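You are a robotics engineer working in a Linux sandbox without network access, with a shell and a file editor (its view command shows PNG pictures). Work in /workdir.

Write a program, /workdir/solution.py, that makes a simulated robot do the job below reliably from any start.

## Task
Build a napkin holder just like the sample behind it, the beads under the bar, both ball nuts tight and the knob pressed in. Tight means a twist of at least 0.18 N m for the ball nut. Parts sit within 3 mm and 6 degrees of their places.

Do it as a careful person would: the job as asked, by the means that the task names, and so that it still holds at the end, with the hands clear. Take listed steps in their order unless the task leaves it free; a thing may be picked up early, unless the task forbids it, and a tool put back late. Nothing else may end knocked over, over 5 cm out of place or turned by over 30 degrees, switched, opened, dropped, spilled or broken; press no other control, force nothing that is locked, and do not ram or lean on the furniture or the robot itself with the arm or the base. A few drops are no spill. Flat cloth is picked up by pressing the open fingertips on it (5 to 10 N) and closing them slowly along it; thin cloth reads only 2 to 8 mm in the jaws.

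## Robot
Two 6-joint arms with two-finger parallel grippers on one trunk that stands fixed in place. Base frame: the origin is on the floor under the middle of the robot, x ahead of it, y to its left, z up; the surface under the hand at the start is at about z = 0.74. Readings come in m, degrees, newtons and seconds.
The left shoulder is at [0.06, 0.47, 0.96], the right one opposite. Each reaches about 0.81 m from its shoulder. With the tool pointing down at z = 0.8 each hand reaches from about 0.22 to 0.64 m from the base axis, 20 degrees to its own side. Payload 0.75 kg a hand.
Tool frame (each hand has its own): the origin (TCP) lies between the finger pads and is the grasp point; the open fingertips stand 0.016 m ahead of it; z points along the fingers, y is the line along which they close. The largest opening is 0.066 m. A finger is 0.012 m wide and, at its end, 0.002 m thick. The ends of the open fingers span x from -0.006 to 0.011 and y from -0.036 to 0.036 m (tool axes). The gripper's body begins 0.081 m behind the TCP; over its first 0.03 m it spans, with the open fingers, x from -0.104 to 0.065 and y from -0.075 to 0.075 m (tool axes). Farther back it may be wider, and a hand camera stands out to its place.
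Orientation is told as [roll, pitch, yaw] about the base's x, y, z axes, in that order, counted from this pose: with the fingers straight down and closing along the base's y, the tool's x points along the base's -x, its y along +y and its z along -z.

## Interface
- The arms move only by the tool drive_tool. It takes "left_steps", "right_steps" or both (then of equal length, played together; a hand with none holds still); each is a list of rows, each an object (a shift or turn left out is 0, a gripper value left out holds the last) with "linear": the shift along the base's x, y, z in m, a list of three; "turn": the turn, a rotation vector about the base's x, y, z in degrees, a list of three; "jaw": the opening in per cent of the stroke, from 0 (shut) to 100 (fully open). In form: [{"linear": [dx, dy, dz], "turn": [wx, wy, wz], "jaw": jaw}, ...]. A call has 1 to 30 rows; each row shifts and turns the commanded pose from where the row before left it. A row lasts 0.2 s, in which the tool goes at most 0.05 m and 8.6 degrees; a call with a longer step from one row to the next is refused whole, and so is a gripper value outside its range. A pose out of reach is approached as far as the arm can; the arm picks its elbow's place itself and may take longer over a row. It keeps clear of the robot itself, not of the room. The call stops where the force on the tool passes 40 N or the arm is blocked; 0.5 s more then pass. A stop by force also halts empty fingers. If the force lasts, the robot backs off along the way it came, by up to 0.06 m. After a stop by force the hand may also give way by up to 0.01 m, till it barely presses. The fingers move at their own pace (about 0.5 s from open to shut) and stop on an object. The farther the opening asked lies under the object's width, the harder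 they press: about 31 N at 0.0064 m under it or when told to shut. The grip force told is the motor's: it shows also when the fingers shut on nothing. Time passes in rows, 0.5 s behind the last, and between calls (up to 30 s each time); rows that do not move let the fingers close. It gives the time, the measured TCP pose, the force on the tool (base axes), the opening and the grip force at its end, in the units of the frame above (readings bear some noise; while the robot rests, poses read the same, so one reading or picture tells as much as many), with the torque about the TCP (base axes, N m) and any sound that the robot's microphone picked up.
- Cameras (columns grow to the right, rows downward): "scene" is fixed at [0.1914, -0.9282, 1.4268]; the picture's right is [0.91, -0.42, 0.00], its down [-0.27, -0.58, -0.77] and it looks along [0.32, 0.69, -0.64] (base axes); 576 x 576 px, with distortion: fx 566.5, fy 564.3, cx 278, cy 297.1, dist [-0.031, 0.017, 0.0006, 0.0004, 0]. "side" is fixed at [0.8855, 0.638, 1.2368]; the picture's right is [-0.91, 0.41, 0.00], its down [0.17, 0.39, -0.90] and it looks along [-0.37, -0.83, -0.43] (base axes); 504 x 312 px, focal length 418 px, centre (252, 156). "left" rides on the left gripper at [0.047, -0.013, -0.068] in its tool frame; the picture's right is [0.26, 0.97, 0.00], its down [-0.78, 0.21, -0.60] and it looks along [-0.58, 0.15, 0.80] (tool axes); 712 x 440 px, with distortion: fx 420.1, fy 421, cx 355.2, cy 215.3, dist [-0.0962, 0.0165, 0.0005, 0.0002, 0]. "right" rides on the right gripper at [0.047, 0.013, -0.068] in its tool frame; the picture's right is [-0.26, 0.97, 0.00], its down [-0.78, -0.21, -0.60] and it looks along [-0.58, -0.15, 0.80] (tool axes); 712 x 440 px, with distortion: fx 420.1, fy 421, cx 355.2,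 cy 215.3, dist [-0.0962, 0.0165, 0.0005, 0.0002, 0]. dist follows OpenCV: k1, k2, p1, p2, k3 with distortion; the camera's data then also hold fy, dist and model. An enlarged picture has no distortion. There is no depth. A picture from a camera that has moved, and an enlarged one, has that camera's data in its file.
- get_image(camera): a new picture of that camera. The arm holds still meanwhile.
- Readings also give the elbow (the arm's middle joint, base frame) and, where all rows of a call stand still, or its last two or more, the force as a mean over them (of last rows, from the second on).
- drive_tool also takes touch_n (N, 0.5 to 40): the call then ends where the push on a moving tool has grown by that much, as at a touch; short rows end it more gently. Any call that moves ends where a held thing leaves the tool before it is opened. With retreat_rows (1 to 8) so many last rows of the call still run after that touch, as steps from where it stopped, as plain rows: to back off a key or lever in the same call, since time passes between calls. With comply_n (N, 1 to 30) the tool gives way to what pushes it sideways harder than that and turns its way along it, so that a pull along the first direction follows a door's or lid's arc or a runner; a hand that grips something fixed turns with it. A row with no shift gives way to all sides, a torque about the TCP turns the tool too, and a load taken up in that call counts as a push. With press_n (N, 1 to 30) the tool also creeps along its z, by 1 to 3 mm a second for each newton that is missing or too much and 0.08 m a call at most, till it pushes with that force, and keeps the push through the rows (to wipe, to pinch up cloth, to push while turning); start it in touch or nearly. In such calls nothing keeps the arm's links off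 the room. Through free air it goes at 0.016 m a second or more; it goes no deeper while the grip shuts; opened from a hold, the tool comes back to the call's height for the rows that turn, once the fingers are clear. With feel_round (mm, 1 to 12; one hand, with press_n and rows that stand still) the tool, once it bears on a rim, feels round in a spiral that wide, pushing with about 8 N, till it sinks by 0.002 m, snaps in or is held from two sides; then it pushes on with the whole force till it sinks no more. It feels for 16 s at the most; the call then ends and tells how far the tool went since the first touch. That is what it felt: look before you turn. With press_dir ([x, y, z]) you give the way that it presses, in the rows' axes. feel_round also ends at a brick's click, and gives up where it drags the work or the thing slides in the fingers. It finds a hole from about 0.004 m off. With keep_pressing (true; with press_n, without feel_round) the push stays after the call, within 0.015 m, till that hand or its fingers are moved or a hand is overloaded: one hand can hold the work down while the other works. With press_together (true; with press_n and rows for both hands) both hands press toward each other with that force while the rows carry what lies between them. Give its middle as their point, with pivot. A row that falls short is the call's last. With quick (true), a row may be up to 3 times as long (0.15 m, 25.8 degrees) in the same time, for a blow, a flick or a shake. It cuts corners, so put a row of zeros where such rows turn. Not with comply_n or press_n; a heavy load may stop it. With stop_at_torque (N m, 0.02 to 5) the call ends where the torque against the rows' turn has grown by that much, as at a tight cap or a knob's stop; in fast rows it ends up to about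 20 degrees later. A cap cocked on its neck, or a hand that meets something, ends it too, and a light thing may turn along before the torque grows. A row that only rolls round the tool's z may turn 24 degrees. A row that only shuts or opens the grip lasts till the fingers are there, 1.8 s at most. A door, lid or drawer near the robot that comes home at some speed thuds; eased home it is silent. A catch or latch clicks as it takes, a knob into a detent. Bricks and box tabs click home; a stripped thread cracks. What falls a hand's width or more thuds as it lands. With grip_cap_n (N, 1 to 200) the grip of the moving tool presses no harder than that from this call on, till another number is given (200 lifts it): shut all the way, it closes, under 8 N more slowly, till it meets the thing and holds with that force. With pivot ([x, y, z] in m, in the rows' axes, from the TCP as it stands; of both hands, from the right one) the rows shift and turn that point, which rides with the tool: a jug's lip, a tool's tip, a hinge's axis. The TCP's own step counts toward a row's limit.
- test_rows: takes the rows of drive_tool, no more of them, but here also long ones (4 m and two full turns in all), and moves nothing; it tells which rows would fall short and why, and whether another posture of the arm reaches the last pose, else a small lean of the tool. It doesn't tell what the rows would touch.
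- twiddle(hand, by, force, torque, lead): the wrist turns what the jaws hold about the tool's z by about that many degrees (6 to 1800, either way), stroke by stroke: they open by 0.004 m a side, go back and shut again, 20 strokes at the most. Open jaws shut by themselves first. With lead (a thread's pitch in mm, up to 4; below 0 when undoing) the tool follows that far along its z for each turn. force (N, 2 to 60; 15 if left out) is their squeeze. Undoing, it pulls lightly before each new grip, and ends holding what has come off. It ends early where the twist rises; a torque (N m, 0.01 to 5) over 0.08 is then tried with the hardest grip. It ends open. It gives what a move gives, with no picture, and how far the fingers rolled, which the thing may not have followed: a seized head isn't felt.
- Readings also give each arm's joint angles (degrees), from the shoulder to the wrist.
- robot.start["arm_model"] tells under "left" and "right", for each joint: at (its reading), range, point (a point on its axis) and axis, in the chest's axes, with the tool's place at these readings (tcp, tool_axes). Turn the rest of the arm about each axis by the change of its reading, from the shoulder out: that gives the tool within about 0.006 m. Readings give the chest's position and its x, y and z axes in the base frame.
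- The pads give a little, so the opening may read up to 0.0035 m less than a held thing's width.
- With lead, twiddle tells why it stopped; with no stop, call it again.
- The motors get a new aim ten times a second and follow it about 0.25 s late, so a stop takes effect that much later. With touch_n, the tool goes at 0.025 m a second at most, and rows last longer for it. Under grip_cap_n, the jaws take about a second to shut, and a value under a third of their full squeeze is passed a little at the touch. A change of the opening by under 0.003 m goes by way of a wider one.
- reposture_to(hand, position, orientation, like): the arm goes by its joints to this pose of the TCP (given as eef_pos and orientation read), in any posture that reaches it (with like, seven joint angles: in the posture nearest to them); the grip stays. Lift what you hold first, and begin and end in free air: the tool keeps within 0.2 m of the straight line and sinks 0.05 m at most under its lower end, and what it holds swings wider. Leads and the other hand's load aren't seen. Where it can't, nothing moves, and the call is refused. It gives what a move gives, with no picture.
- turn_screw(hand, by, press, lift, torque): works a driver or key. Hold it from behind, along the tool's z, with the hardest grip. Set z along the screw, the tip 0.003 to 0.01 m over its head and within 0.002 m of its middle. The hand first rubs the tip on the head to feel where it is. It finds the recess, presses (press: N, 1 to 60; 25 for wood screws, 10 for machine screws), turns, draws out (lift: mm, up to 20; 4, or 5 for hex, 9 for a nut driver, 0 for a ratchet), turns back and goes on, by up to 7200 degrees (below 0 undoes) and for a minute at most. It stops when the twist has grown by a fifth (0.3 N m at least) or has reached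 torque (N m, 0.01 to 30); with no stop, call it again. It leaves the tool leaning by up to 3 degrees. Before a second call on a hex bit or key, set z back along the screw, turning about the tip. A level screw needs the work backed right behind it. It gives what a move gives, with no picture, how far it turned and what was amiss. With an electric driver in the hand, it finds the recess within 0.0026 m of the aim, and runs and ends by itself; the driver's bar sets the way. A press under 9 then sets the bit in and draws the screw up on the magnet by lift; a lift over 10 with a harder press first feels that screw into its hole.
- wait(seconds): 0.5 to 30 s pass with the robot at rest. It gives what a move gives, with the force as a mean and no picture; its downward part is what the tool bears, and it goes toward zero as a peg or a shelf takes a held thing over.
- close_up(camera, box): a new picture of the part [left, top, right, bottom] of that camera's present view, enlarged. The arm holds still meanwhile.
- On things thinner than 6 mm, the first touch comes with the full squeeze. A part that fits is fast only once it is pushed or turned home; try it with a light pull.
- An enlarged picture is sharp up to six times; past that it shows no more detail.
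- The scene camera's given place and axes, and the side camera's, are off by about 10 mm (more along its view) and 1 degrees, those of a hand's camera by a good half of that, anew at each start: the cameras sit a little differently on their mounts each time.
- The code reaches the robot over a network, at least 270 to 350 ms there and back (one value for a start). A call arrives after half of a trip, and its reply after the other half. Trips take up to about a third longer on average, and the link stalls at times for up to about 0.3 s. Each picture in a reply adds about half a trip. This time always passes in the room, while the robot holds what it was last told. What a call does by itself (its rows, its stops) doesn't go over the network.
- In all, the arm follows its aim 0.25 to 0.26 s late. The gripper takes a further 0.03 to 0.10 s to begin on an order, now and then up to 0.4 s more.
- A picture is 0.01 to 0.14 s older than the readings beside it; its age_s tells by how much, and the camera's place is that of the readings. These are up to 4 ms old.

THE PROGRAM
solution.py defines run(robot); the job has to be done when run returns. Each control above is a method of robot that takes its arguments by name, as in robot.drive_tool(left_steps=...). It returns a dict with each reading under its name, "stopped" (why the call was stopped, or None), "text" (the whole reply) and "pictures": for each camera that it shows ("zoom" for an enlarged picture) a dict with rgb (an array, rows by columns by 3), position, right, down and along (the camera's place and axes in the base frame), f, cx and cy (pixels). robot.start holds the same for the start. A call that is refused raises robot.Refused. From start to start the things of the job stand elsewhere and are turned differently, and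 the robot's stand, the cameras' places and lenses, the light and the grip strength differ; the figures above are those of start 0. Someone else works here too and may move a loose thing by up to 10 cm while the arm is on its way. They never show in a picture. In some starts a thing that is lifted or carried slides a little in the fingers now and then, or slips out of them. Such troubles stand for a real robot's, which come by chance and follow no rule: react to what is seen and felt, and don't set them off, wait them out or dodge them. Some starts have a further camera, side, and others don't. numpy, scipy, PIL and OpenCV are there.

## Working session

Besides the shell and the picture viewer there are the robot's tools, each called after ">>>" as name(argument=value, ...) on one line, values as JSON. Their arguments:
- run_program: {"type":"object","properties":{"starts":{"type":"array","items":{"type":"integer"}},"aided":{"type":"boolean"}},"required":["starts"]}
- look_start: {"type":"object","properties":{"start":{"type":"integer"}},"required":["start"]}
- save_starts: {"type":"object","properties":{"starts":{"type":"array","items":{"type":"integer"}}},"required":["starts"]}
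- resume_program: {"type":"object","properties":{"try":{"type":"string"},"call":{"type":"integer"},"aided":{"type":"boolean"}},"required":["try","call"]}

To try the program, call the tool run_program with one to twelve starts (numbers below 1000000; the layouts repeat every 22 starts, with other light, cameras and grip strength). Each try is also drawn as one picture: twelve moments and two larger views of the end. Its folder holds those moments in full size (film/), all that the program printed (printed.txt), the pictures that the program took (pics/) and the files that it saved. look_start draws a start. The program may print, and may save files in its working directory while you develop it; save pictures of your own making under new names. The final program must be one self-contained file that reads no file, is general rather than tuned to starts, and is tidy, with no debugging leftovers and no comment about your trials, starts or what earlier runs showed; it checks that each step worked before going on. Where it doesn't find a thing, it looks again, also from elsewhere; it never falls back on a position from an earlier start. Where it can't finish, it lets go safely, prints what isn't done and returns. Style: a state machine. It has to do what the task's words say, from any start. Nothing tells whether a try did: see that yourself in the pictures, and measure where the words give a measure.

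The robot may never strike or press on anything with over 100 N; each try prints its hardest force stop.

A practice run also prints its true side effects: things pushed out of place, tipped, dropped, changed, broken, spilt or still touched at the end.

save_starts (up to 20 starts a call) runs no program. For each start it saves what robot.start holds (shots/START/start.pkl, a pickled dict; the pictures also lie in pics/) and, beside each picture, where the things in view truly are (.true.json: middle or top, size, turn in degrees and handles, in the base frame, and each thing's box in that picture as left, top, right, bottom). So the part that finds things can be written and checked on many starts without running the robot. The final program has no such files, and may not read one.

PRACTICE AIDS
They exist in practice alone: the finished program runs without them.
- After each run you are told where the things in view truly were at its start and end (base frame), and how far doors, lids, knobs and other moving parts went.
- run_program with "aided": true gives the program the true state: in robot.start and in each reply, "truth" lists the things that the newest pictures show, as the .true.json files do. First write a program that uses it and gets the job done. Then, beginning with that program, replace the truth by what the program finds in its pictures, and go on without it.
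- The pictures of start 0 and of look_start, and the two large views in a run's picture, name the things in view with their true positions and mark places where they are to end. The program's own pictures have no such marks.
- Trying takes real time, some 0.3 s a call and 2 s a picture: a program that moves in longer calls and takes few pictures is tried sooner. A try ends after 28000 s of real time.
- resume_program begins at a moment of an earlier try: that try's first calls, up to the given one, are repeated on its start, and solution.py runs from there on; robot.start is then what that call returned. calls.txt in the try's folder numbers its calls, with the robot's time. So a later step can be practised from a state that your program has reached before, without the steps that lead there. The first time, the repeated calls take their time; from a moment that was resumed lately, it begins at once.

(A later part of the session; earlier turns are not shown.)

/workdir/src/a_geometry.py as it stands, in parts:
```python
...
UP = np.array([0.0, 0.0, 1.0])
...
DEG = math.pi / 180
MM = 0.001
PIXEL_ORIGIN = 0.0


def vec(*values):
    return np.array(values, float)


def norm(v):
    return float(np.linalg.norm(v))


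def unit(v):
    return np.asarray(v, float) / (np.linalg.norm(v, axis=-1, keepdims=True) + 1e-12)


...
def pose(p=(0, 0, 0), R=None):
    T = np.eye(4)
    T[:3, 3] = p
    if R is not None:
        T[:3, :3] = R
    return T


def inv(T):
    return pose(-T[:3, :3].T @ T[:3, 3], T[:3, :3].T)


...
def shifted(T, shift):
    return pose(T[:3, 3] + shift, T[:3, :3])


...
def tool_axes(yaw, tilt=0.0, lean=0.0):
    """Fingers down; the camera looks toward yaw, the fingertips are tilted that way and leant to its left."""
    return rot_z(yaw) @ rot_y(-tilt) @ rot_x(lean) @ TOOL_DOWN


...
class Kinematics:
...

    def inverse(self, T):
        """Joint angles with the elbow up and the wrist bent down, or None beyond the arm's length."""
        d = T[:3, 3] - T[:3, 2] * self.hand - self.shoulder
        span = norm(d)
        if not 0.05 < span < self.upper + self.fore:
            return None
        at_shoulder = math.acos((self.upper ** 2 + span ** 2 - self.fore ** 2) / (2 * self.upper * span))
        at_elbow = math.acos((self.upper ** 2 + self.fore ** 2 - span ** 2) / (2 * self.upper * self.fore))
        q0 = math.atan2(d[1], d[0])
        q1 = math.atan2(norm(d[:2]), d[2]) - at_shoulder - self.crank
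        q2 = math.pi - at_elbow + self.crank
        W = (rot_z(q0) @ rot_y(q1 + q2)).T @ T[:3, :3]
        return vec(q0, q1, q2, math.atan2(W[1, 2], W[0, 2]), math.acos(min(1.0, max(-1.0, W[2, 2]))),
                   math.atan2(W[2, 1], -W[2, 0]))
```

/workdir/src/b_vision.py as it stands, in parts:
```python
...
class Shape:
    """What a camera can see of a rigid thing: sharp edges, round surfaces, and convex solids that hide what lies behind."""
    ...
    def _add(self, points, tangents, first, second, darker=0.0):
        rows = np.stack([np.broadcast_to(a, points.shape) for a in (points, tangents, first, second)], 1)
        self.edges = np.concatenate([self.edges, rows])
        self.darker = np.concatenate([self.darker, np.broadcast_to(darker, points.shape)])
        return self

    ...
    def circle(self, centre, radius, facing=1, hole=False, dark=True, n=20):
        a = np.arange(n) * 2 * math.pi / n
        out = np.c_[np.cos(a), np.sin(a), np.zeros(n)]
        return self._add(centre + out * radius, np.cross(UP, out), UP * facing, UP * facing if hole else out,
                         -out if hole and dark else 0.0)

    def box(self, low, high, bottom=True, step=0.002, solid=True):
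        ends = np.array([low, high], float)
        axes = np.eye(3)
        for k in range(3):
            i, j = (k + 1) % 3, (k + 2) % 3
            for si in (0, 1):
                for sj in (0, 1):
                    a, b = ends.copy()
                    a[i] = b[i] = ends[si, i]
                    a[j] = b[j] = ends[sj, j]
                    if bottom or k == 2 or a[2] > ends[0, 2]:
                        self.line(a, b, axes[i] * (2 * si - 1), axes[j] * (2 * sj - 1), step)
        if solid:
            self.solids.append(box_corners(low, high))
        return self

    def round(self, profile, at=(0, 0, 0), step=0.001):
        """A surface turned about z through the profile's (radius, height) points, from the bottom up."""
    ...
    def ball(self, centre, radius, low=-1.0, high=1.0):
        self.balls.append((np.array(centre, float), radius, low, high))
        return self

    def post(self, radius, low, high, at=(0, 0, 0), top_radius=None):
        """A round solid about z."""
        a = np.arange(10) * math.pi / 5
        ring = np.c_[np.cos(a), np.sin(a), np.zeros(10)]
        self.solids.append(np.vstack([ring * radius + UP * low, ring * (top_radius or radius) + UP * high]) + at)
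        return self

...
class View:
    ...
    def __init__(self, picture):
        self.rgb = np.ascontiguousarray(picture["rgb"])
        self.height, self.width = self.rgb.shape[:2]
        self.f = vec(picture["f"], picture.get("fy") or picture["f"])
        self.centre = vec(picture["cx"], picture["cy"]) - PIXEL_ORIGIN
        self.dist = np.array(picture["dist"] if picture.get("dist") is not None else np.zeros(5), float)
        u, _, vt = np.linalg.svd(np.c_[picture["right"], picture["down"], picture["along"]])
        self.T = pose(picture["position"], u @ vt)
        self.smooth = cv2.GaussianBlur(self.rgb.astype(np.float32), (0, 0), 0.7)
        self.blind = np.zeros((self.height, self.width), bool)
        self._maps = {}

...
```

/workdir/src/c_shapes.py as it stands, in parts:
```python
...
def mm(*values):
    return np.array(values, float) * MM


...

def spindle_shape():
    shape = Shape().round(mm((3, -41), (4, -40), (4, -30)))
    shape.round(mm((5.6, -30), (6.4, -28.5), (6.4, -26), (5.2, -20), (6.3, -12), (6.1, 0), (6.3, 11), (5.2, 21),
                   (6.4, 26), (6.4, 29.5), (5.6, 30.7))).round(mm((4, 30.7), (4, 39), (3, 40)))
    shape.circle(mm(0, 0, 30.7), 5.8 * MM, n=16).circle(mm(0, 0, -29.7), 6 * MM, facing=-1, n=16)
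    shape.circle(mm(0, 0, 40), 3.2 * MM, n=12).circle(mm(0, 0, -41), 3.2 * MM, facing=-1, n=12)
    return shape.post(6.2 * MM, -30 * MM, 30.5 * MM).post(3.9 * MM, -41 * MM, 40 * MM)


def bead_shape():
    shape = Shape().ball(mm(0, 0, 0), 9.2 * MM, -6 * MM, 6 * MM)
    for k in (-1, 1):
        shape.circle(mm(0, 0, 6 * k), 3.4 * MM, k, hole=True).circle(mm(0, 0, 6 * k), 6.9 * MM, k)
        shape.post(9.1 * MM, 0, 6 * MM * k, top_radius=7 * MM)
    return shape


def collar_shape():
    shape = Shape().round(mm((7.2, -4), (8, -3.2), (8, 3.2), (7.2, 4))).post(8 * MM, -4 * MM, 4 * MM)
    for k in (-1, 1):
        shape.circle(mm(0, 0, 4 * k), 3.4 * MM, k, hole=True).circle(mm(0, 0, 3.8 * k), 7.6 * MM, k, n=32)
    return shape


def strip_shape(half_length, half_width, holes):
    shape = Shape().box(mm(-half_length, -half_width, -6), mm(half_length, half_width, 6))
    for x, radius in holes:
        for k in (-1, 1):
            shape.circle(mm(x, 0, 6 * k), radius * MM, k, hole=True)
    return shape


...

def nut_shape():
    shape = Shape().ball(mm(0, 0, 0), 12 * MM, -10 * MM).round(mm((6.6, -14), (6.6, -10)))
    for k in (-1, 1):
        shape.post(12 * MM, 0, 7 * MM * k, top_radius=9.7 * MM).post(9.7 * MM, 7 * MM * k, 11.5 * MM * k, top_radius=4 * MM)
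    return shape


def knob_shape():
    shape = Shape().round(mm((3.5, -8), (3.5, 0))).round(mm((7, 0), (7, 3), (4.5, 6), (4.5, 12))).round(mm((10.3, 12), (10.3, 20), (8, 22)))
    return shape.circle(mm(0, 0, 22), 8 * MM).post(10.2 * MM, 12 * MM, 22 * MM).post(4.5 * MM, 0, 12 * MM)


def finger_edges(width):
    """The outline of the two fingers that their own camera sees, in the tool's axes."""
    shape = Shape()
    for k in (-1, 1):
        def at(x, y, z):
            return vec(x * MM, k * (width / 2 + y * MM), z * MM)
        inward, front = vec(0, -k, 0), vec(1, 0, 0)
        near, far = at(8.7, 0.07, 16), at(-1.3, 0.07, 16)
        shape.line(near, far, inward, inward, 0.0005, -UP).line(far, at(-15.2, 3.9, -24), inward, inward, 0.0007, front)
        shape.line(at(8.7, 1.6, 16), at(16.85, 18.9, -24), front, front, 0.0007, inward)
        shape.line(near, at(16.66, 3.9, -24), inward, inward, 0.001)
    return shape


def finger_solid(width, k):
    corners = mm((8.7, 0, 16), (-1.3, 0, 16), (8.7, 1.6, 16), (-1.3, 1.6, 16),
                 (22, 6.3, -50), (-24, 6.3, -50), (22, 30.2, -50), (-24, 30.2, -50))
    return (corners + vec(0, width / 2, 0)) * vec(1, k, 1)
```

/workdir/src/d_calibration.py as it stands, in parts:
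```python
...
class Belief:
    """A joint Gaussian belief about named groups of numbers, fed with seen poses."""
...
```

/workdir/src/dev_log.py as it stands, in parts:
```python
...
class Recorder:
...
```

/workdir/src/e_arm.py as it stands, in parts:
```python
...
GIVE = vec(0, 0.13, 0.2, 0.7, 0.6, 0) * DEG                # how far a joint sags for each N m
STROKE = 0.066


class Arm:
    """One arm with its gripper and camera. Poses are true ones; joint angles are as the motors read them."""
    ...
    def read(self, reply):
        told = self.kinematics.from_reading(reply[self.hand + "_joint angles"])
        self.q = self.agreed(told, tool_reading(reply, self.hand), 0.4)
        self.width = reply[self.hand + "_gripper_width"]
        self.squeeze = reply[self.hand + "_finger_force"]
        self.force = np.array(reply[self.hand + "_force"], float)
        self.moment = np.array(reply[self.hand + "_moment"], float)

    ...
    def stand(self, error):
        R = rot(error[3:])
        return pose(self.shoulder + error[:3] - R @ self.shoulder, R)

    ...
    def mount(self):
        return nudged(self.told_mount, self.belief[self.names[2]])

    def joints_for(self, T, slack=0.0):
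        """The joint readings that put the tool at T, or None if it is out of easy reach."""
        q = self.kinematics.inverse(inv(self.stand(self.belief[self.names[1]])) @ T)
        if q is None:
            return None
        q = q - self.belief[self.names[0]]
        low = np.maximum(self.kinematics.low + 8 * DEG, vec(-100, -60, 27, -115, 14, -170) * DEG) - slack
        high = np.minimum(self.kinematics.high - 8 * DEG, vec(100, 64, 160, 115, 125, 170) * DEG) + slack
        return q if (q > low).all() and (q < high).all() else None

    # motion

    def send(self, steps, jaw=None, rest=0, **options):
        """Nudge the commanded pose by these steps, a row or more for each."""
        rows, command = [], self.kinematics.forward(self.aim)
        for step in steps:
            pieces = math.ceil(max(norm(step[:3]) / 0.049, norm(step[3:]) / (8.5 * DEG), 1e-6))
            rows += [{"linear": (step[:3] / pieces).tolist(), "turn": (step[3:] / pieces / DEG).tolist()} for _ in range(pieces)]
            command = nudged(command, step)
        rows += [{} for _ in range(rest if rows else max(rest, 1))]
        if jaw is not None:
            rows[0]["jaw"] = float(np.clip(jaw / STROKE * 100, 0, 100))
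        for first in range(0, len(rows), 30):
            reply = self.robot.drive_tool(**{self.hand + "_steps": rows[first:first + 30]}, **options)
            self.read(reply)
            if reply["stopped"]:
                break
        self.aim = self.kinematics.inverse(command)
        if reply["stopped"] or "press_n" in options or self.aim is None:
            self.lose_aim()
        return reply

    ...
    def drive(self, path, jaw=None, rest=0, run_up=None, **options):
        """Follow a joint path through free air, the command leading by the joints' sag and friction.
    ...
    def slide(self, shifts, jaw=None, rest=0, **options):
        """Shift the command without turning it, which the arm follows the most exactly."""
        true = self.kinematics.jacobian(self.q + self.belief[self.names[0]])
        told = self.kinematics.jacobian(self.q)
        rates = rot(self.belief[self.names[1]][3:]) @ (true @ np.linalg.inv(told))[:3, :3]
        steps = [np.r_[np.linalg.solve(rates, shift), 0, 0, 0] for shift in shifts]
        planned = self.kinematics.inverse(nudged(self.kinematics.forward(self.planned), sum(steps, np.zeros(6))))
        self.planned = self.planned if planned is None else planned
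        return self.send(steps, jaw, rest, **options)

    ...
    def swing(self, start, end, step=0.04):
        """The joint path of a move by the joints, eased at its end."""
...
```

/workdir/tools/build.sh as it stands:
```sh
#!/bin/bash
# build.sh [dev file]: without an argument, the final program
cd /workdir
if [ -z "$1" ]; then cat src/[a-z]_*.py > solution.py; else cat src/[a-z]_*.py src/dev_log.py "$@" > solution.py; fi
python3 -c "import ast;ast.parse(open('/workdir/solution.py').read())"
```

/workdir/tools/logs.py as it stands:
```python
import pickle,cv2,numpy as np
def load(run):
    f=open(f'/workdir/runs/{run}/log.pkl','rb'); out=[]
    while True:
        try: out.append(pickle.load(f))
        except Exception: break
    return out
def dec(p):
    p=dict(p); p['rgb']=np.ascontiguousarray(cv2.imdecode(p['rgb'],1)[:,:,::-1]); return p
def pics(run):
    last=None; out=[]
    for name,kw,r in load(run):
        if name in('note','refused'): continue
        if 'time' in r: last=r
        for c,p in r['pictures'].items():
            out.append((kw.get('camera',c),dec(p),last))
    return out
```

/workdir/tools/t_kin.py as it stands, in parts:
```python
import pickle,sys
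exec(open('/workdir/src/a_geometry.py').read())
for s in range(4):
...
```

```bash
cd /workdir; python3 - <<'E'
import re
s=open('src/a_geometry.py').read()
i=s.index('    def inverse(self, T):')
s=s[:i]+'''    def inverse(self, T):
        """Joint angles with the elbow up and the wrist bent down, for a pose or a stack of them; nan beyond the arm's length."""
        d = T[..., :3, 3] - T[..., :3, 2] * self.hand - self.shoulder
        span = np.linalg.norm(d, axis=-1)
        span = np.where((span > 0.05) & (span < self.upper + self.fore), span, np.nan)
        at_shoulder = np.arccos((self.upper ** 2 + span ** 2 - self.fore ** 2) / (2 * self.upper * span))
        at_elbow = np.arccos((self.upper ** 2 + self.fore ** 2 - span ** 2) / (2 * self.upper * self.fore))
        q0 = np.arctan2(d[..., 1], d[..., 0])
        q1 = np.arctan2(np.hypot(d[..., 0], d[..., 1]), d[..., 2]) - at_shoulder - self.crank
        q2 = math.pi - at_elbow + self.crank
        c0, s0, c, s = (f(a)[..., None] for a in (q0, q1 + q2) for f in (np.cos, np.sin))
        outward, y = c0 * T[..., 0, :3] + s0 * T[..., 1, :3], c0 * T[..., 1, :3] - s0 * T[..., 0, :3]
        x, z = c * outward - s * T[..., 2, :3], s * outward + c * T[..., 2, :3]
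        return np.stack([q0, q1, q2, np.arctan2(y[..., 2], x[..., 2]), np.arccos(np.clip(z[..., 2], -1, 1)),
                         np.arctan2(z[..., 1], -z[..., 0])], -1)
'''
s=s.replace('''    return pose(T[:3, 3] + shift, T[:3, :3])''','''    moved = T.copy()
    moved[..., :3, 3] += shift
    return moved''').replace('PIXEL_ORIGIN = 0.0\n','SAME = np.eye(4)\n')
open('src/a_geometry.py','w').write(s)
s=open('src/b_vision.py').read().replace(' - PIXEL_ORIGIN','')
open('src/b_vision.py','w').write(s)

s=open('src/c_shapes.py').read()
i=s.index('def spindle_shape'); j=s.index('def strip_shape')
s=s[:i]+'''def spindle_shape():
    half = [(6.5, 14), (6.2, 16), (5.1, 19.8), (6.2, 23.5), (6.5, 25.5), (6.5, 30)]
    tenon = [(4, 30), (4, 39), (2.5, 40.5)]
    shape = Shape().round(mm(*[(r, -z) for r, z in half[::-1]], *half))
    shape.round(mm(*tenon)).round(mm(*[(r, -z) for r, z in tenon[::-1]]))
    for k in (-1, 1):
        shape.circle(mm(0, 0, 30 * k), 6.5 * MM, k).circle(mm(0, 0, 40.5 * k), 2.5 * MM, k, n=10)
        shape.post(6.5 * MM, 24.5 * MM * k, 30 * MM * k)
    return shape.post(6.5 * MM, -15 * MM, 15 * MM).post(5.3 * MM, -25 * MM, 25 * MM).post(4 * MM, -40 * MM, 40 * MM)


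def ring_shape(radius, half_height, chamfer):
    band, face = half_height - chamfer, radius - chamfer
    shape = Shape().round(mm((face, -half_height), (radius, -band), (radius, band), (face, half_height)), step=0.0007)
    for k in (-1, 1):
        shape.circle(mm(0, 0, half_height * k), 3.5 * MM, k, hole=True)
        shape.rim(half_height * k * MM, face * MM, UP * k, vec(1, 0, k)).rim(band * k * MM, radius * MM, vec(1, 0, k), vec(1, 0, 0))
        shape.post(face * MM, half_height * k * MM, band * k * MM, top_radius=radius * MM)
    return shape.post(radius * MM, -band * MM, band * MM)


'''+s[j:]
i=s.index('def nut_shape'); j=s.index('def finger_edges')
s=s[:i]+'''def nut_shape():
    shape = Shape().ball(mm(0, 0, 0), 12.5 * MM, -10.3 * MM).round(mm((7, -12.5), (7, -10.4)), step=0.0005)
    shape.circle(mm(0, 0, -12.5), 7 * MM, -1, n=28).circle(mm(0, 0, -12.5), 3.2 * MM, -1, hole=True)
    for k in (-1, 1):
        shape.post(12.5 * MM, 0, 7 * MM * k, top_radius=10.4 * MM).post(10.4 * MM, 7 * MM * k, 12 * MM * k, top_radius=4.5 * MM)
    return shape


def knob_shape():
    shape = Shape().round(mm((3, -8), (4, -7), (4, 0)))
    shape.round(mm((8, 0), (8, 3), (5, 6), (5, 10), (11, 13), (11, 20.5), (10.3, 22.2), (8.5, 23)))
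    outward = vec(1, 0, 0)
    shape.rim(0, 8 * MM, -UP, outward).rim(13 * MM, 11 * MM, vec(1, 0, -2), outward)
    shape.rim(22.6 * MM, 9.8 * MM, vec(1, 0, 2), vec(2, 0, 1))
    return shape.post(11 * MM, 13 * MM, 22.5 * MM).post(8 * MM, 0, 3 * MM).post(4.5 * MM, -8 * MM, 13 * MM)


'''+s[j:]
s=s.replace('near, far = at(8.7, 0.07, 16), at(-1.3, 0.07, 16)','near, far = at(8.1, 0.07, 16), at(-1.9, 0.07, 16)').replace('at(-15.2, 3.9, -24)','at(-15.8, 3.9, -24)').replace('at(8.7, 1.6, 16), at(16.85, 18.9, -24)','at(8.1, 1.6, 16), at(16.25, 18.9, -24)').replace('at(16.66, 3.9, -24)','at(16.06, 3.9, -24)')
s=s.replace('''(8.7, 0, 16), (-1.3, 0, 16), (8.7, 1.6, 16), (-1.3, 1.6, 16),
                 (22, 6.3, -50), (-24, 6.3, -50), (22, 30.2, -50), (-24, 30.2, -50))''','''(8.1, 0, 16), (-1.9, 0, 16), (8.1, 1.6, 16), (-1.9, 1.6, 16),
                 (21.5, 6.3, -50), (-24.8, 6.3, -50), (21.5, 30.2, -50), (-24.8, 30.2, -50))''')
open('src/c_shapes.py','w').write(s)

s=open('src/b_vision.py').read()
s=s.replace('''    def box(self, low, high''','''    def rim(self, z, radius, first, second, n=40):
        """A circle about z where two faces meet; their normals are given as at the circle's point on the x axis."""
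        a = np.arange(n) * 2 * math.pi / n
        out = np.c_[np.cos(a), np.sin(a), np.zeros(n)]
        return self._add(out * radius + UP * z, np.cross(UP, out), *(unit(out * f[0] + UP * f[2]) for f in (first, second)))

    def box(self, low, high''')
open('src/b_vision.py','w').write(s)

s=open('src/e_arm.py').read()
i=s.index('    def joints_for'); j=s.index('    # motion')
s=s[:i]+'''    def solve(self, T):
        """The joint readings that put the tool at T, a pose or a stack of them."""
        return self.kinematics.inverse(inv(self.stand(self.belief[self.names[1]])) @ T) - self.belief[self.names[0]]

    def joints_for(self, T, slack=0.0):
        """The joint readings for a pose, or None if it is out of easy reach."""
        q = self.solve(T)
        return q if (q > EASY_LOW - slack).all() and (q < EASY_HIGH + slack).all() else None

    def strain(self, T):
        """How awkward each pose of a stack is; infinite out of easy reach."""
        q = self.solve(T)
        room = np.nan_to_num(np.minimum(q - EASY_LOW, EASY_HIGH - q), nan=-1.0)
        cost = (np.maximum(1 - room / (18 * DEG), 0) ** 2).sum(-1) + np.nan_to_num(0.2 * q[..., 3] ** 2 + 0.03 * q[..., 5] ** 2)
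        return np.where((room > 0).all(-1), cost, np.inf)

'''+s[j:]
s=s.replace('STROKE = 0.066\n','''EASY_LOW = vec(-100, -60, 25, -115, 15, -167) * DEG
EASY_HIGH = vec(100, 63, 160, 115, 118, 167) * DEG
STROKE = 0.066
''')
s=s.replace('''        self.aim = self.kinematics.inverse(command)
        if reply["stopped"] or "press_n" in options or self.aim is None:''','''        self.aim = self.kinematics.inverse(command)
        if reply["stopped"] or "press_n" in options or np.isnan(self.aim).any():''')
s=s.replace("self.planned = self.planned if planned is None else planned","self.planned = self.planned if np.isnan(planned).any() else planned")
open('src/e_arm.py','w').write(s)
E
cat > exp/s1.py <<'E'
def viewpoint(arm, target, distance, turn, slope):
    radial = math.atan2(*(target - arm.shoulder)[1::-1])
    options = [(dy, sl) for dy in np.arange(-150, 151, 15) for sl in (10, 20, 30, 40, 50)]
    ray = arm.mount[:3, :3] @ unit(vec(0, 0.04, 1))
    poses = []
    for dy, sl in options:
        R = tool_axes(radial + dy * DEG, (sl - 37) * DEG)
        poses.append(pose(target - R @ (ray * distance + arm.mount[:3, 3]), R))
    poses = np.array(poses)
    cost = arm.strain(poses) + [((dy - turn) / 40) ** 2 + ((sl - slope) / 15) ** 2 for dy, sl in options] + np.where(poses[:, 2, 3] < 0.93, np.inf, 0)
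    return poses[cost.argmin()], options[cost.argmin()], cost.min()
VIEWS=[((.50,-.08),.46,0,30),((.48,.30),.46,20,30),((.76,-.08),.36,0,50),((.58,.02),.30,-60,25),((.33,.02),.30,45,20),((.33,.30),.30,90,15),((.60,.30),.30,30,30),((.58,.56),.30,-45,25),((.36,.56),.30,-90,15)]
def run(robot):
    robot=Recorder(robot); B=Belief(); L=Arm(robot,B,'left'); R=Arm(robot,B,'right'); out=open('out.txt','w')
    def go(a,T,jaw=None): 
        r=a.drive(a.swing(a.planned,a.joints_for(T,4*DEG)),jaw,rest=1); print(a.hand,r['stopped'],r['time'],file=out)
    def park(a):
        k=np.sign(a.shoulder[1]); go(a,pose((.22,k*.72,1.05),tool_axes(k*1.0)))
    park(L)
    for a in (R,L):
        k=np.sign(a.shoulder[1])
        for (x,y),d,turn,slope in VIEWS:
            T,o,c=viewpoint(a,vec(x,k*y,.75),d,-k*turn,slope); print(o,c,T[:3,3],file=out)
            go(a,T,.002); robot.get_image(camera=a.hand)
        park(a)
    robot.get_image(camera='scene')
E
tools/build.sh exp/s1.py; cd tools; python3 - <<'E'
from lib import *
import pickle
exec(open('/workdir/exp/s1.py').read())
st=pickle.load(open('/workdir/shots/0/start.pkl','rb'))
class Rb: start=st
for h in('left','right'):
    a=Arm(Rb,Belief(),h); k=np.sign(a.shoulder[1])
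    print(a.joints_for(pose((.22,k*.72,1.05),tool_axes(k*1.0)))/DEG)
    for (x,y),d,turn,slope in VIEWS:
        T,o,c=viewpoint(a,vec(x,k*y,.75),d,-k*turn,slope); print(o,'%.2f'%c,T[:3,3],a.joints_for(T)/DEG)
E
python3 m.py p 4 0.8 ../shots/{0,3,5,15,20,12,9,17}/pics/000_scene.png
```

```text
[ 57.381 -11.754 104.834   0.     86.92    0.085]
(np.int64(0), 40) 0.45 [0.298 0.074 1.026] [-59.164  18.405  71.63    0.409  86.994  -7.835]
(np.int64(-15), 30) 0.02 [0.287 0.368 1.065] [-25.222 -16.359 106.651   1.439  96.559  11.894]Traceback (most recent call last):
  File "<stdin>", line 10, in <module>
TypeError: unsupported operand type(s) for /: 'NoneType' and 'float'
```

View /workdir/view/p.png

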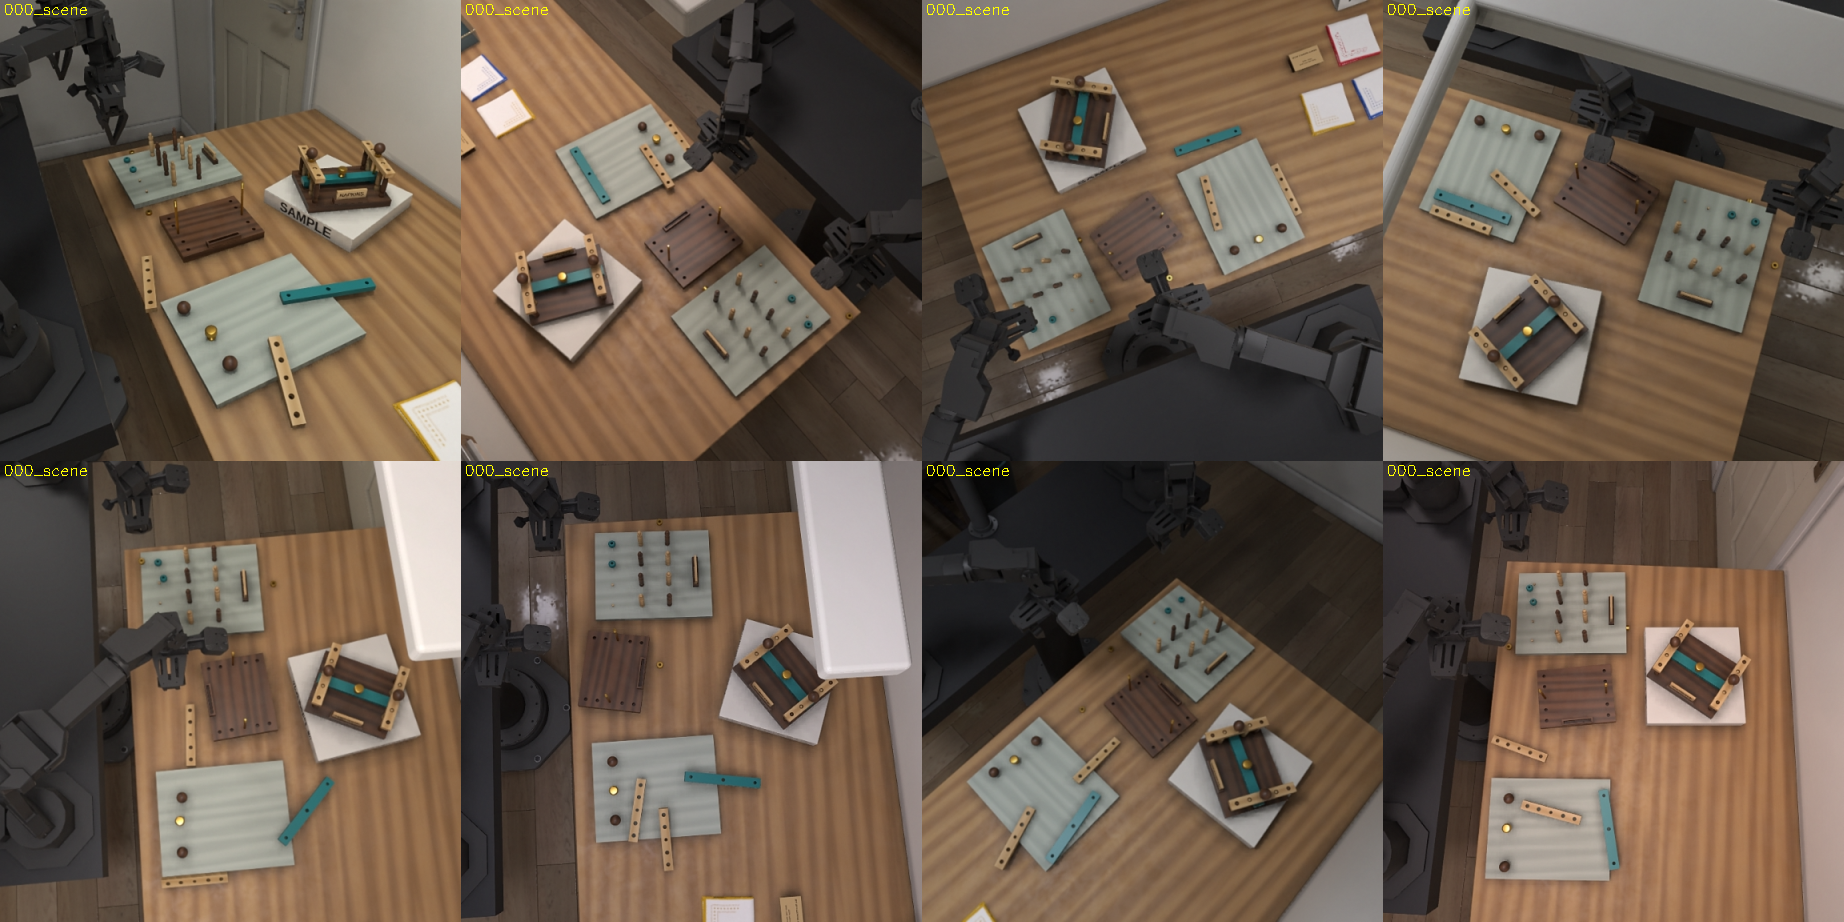

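```bash
cd /workdir; sed -i 's/((.76,-.08),.36,0,50)/((.70,-.05),.42,0,50)/; s/pose((.22,k\*.72,1.05),tool_axes(k\*1.0))/pose((.33,k*.56,1.05),tool_axes(k*.3))/; s/((.50,-.08),.46,0,30)/((.48,-.06),.46,0,30)/' exp/s1.py; tools/build.sh exp/s1.py; cd tools; python3 - <<'E'
from lib import *
import pickle
exec(open('/workdir/exp/s1.py').read())
st=pickle.load(open('/workdir/shots/0/start.pkl','rb'))
class Rb: start=st
for h in('left','right'):
    a=Arm(Rb,Belief(),h); k=np.sign(a.shoulder[1])
    for (x,y),d,turn,slope in VIEWS:
        T,o,c=viewpoint(a,vec(x,k*y,.75),d,-k*turn,slope); print(o,'%.2f'%c,T[:3,3],a.solve(T)/DEG)
E
```

```text
(np.int64(0), 40) 0.45 [0.279 0.095 1.026] [-59.947  12.635  80.048   0.437  84.35   -8.374]
(np.int64(-15), 30) 0.02 [0.287 0.368 1.065] [-25.222 -16.359 106.651   1.439  96.559  11.894]
(np.int64(0), 50) 0.00 [0.463 0.071 0.954] [-45.139  35.549  58.379   1.418  73.147  -6.302]
(np.int64(-150), 10) inf [0.632 0.046 0.958] [-40.112     nan     nan     nan     nan     nan]
(np.int64(-45), 20) 0.03 [0.315 0.107 0.946] [-60.132  27.202  74.744  11.698  90.468  42.723]
(np.int64(-90), 20) 0.20 [0.343 0.388 0.946] [-27.639  -8.802 124.076  18.826  64.577  86.437]
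(np.int64(-30), 20) 0.46 [0.519 0.336 0.946] [-19.598  37.533  57.077   7.99  100.413  28.286]
(np.int64(45), 20) 0.14 [0.562 0.473 0.946] [  5.432  40.102  52.496 -12.966  98.44  -50.054]
(np.int64(90), 20) 0.20 [0.417 0.493 0.946] [ 12.995   2.822 110.591 -18.538  66.589 -86.284]
(np.int64(0), 40) 0.45 [ 0.279 -0.095  1.028] [59.853 12.718 79.644 -0.432 84.669  8.277]
(np.int64(15), 30) 0.02 [ 0.288 -0.369  1.066] [ 25.125 -16.179 106.218  -1.452  96.81  -11.997]
(np.int64(0), 50) 0.00 [ 0.464 -0.072  0.956] [45.07  35.572 58.049 -1.4   73.451  6.223]
(np.int64(-150), 10) inf [0.628 0.011 0.959] [36.279    nan    nan    nan    nan    nan]
(np.int64(45), 20) 0.03 [ 0.315 -0.106  0.948] [ 60.153  27.361  74.261 -11.694  90.788 -42.769]
(np.int64(90), 20) 0.20 [ 0.343 -0.387  0.948] [ 27.808  -8.8   123.833 -18.786  64.854 -86.363]
(np.int64(30), 30) 0.01 [ 0.498 -0.36   0.931] [ 15.769  25.239  79.638  -3.717  81.105 -30.939]
(np.int64(-45), 30) 0.14 [ 0.543 -0.447  0.931] [ 0.34  30.463 70.967  5.789 82.62  54.212]
(np.int64(-90), 20) 0.20 [ 0.417 -0.493  0.948] [-13.121   2.649 110.574  18.509  66.805  86.23 ]
```

```bash
cd /workdir; sed -i 's/((.58,.02),.30,-60,25)/((.54,.05),.33,-40,30)/' exp/s1.py; tools/build.sh exp/s1.py; cd tools; python3 - <<'E'
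from lib import *
import pickle
exec(open('/workdir/exp/s1.py').read())
for s in range(22):
  st=pickle.load(open(f'/workdir/shots/{s}/start.pkl','rb'))
  class Rb: start=st
  for h in('left','right'):
    a=Arm(Rb,Belief(),h); k=np.sign(a.shoulder[1])
    for (x,y),d,turn,slope in VIEWS:
        T,o,c=viewpoint(a,vec(x,k*y,.75),d,-k*turn,slope)
        if c>2: print(s,h,x,y,c)
E
```

```text
(no output)
```

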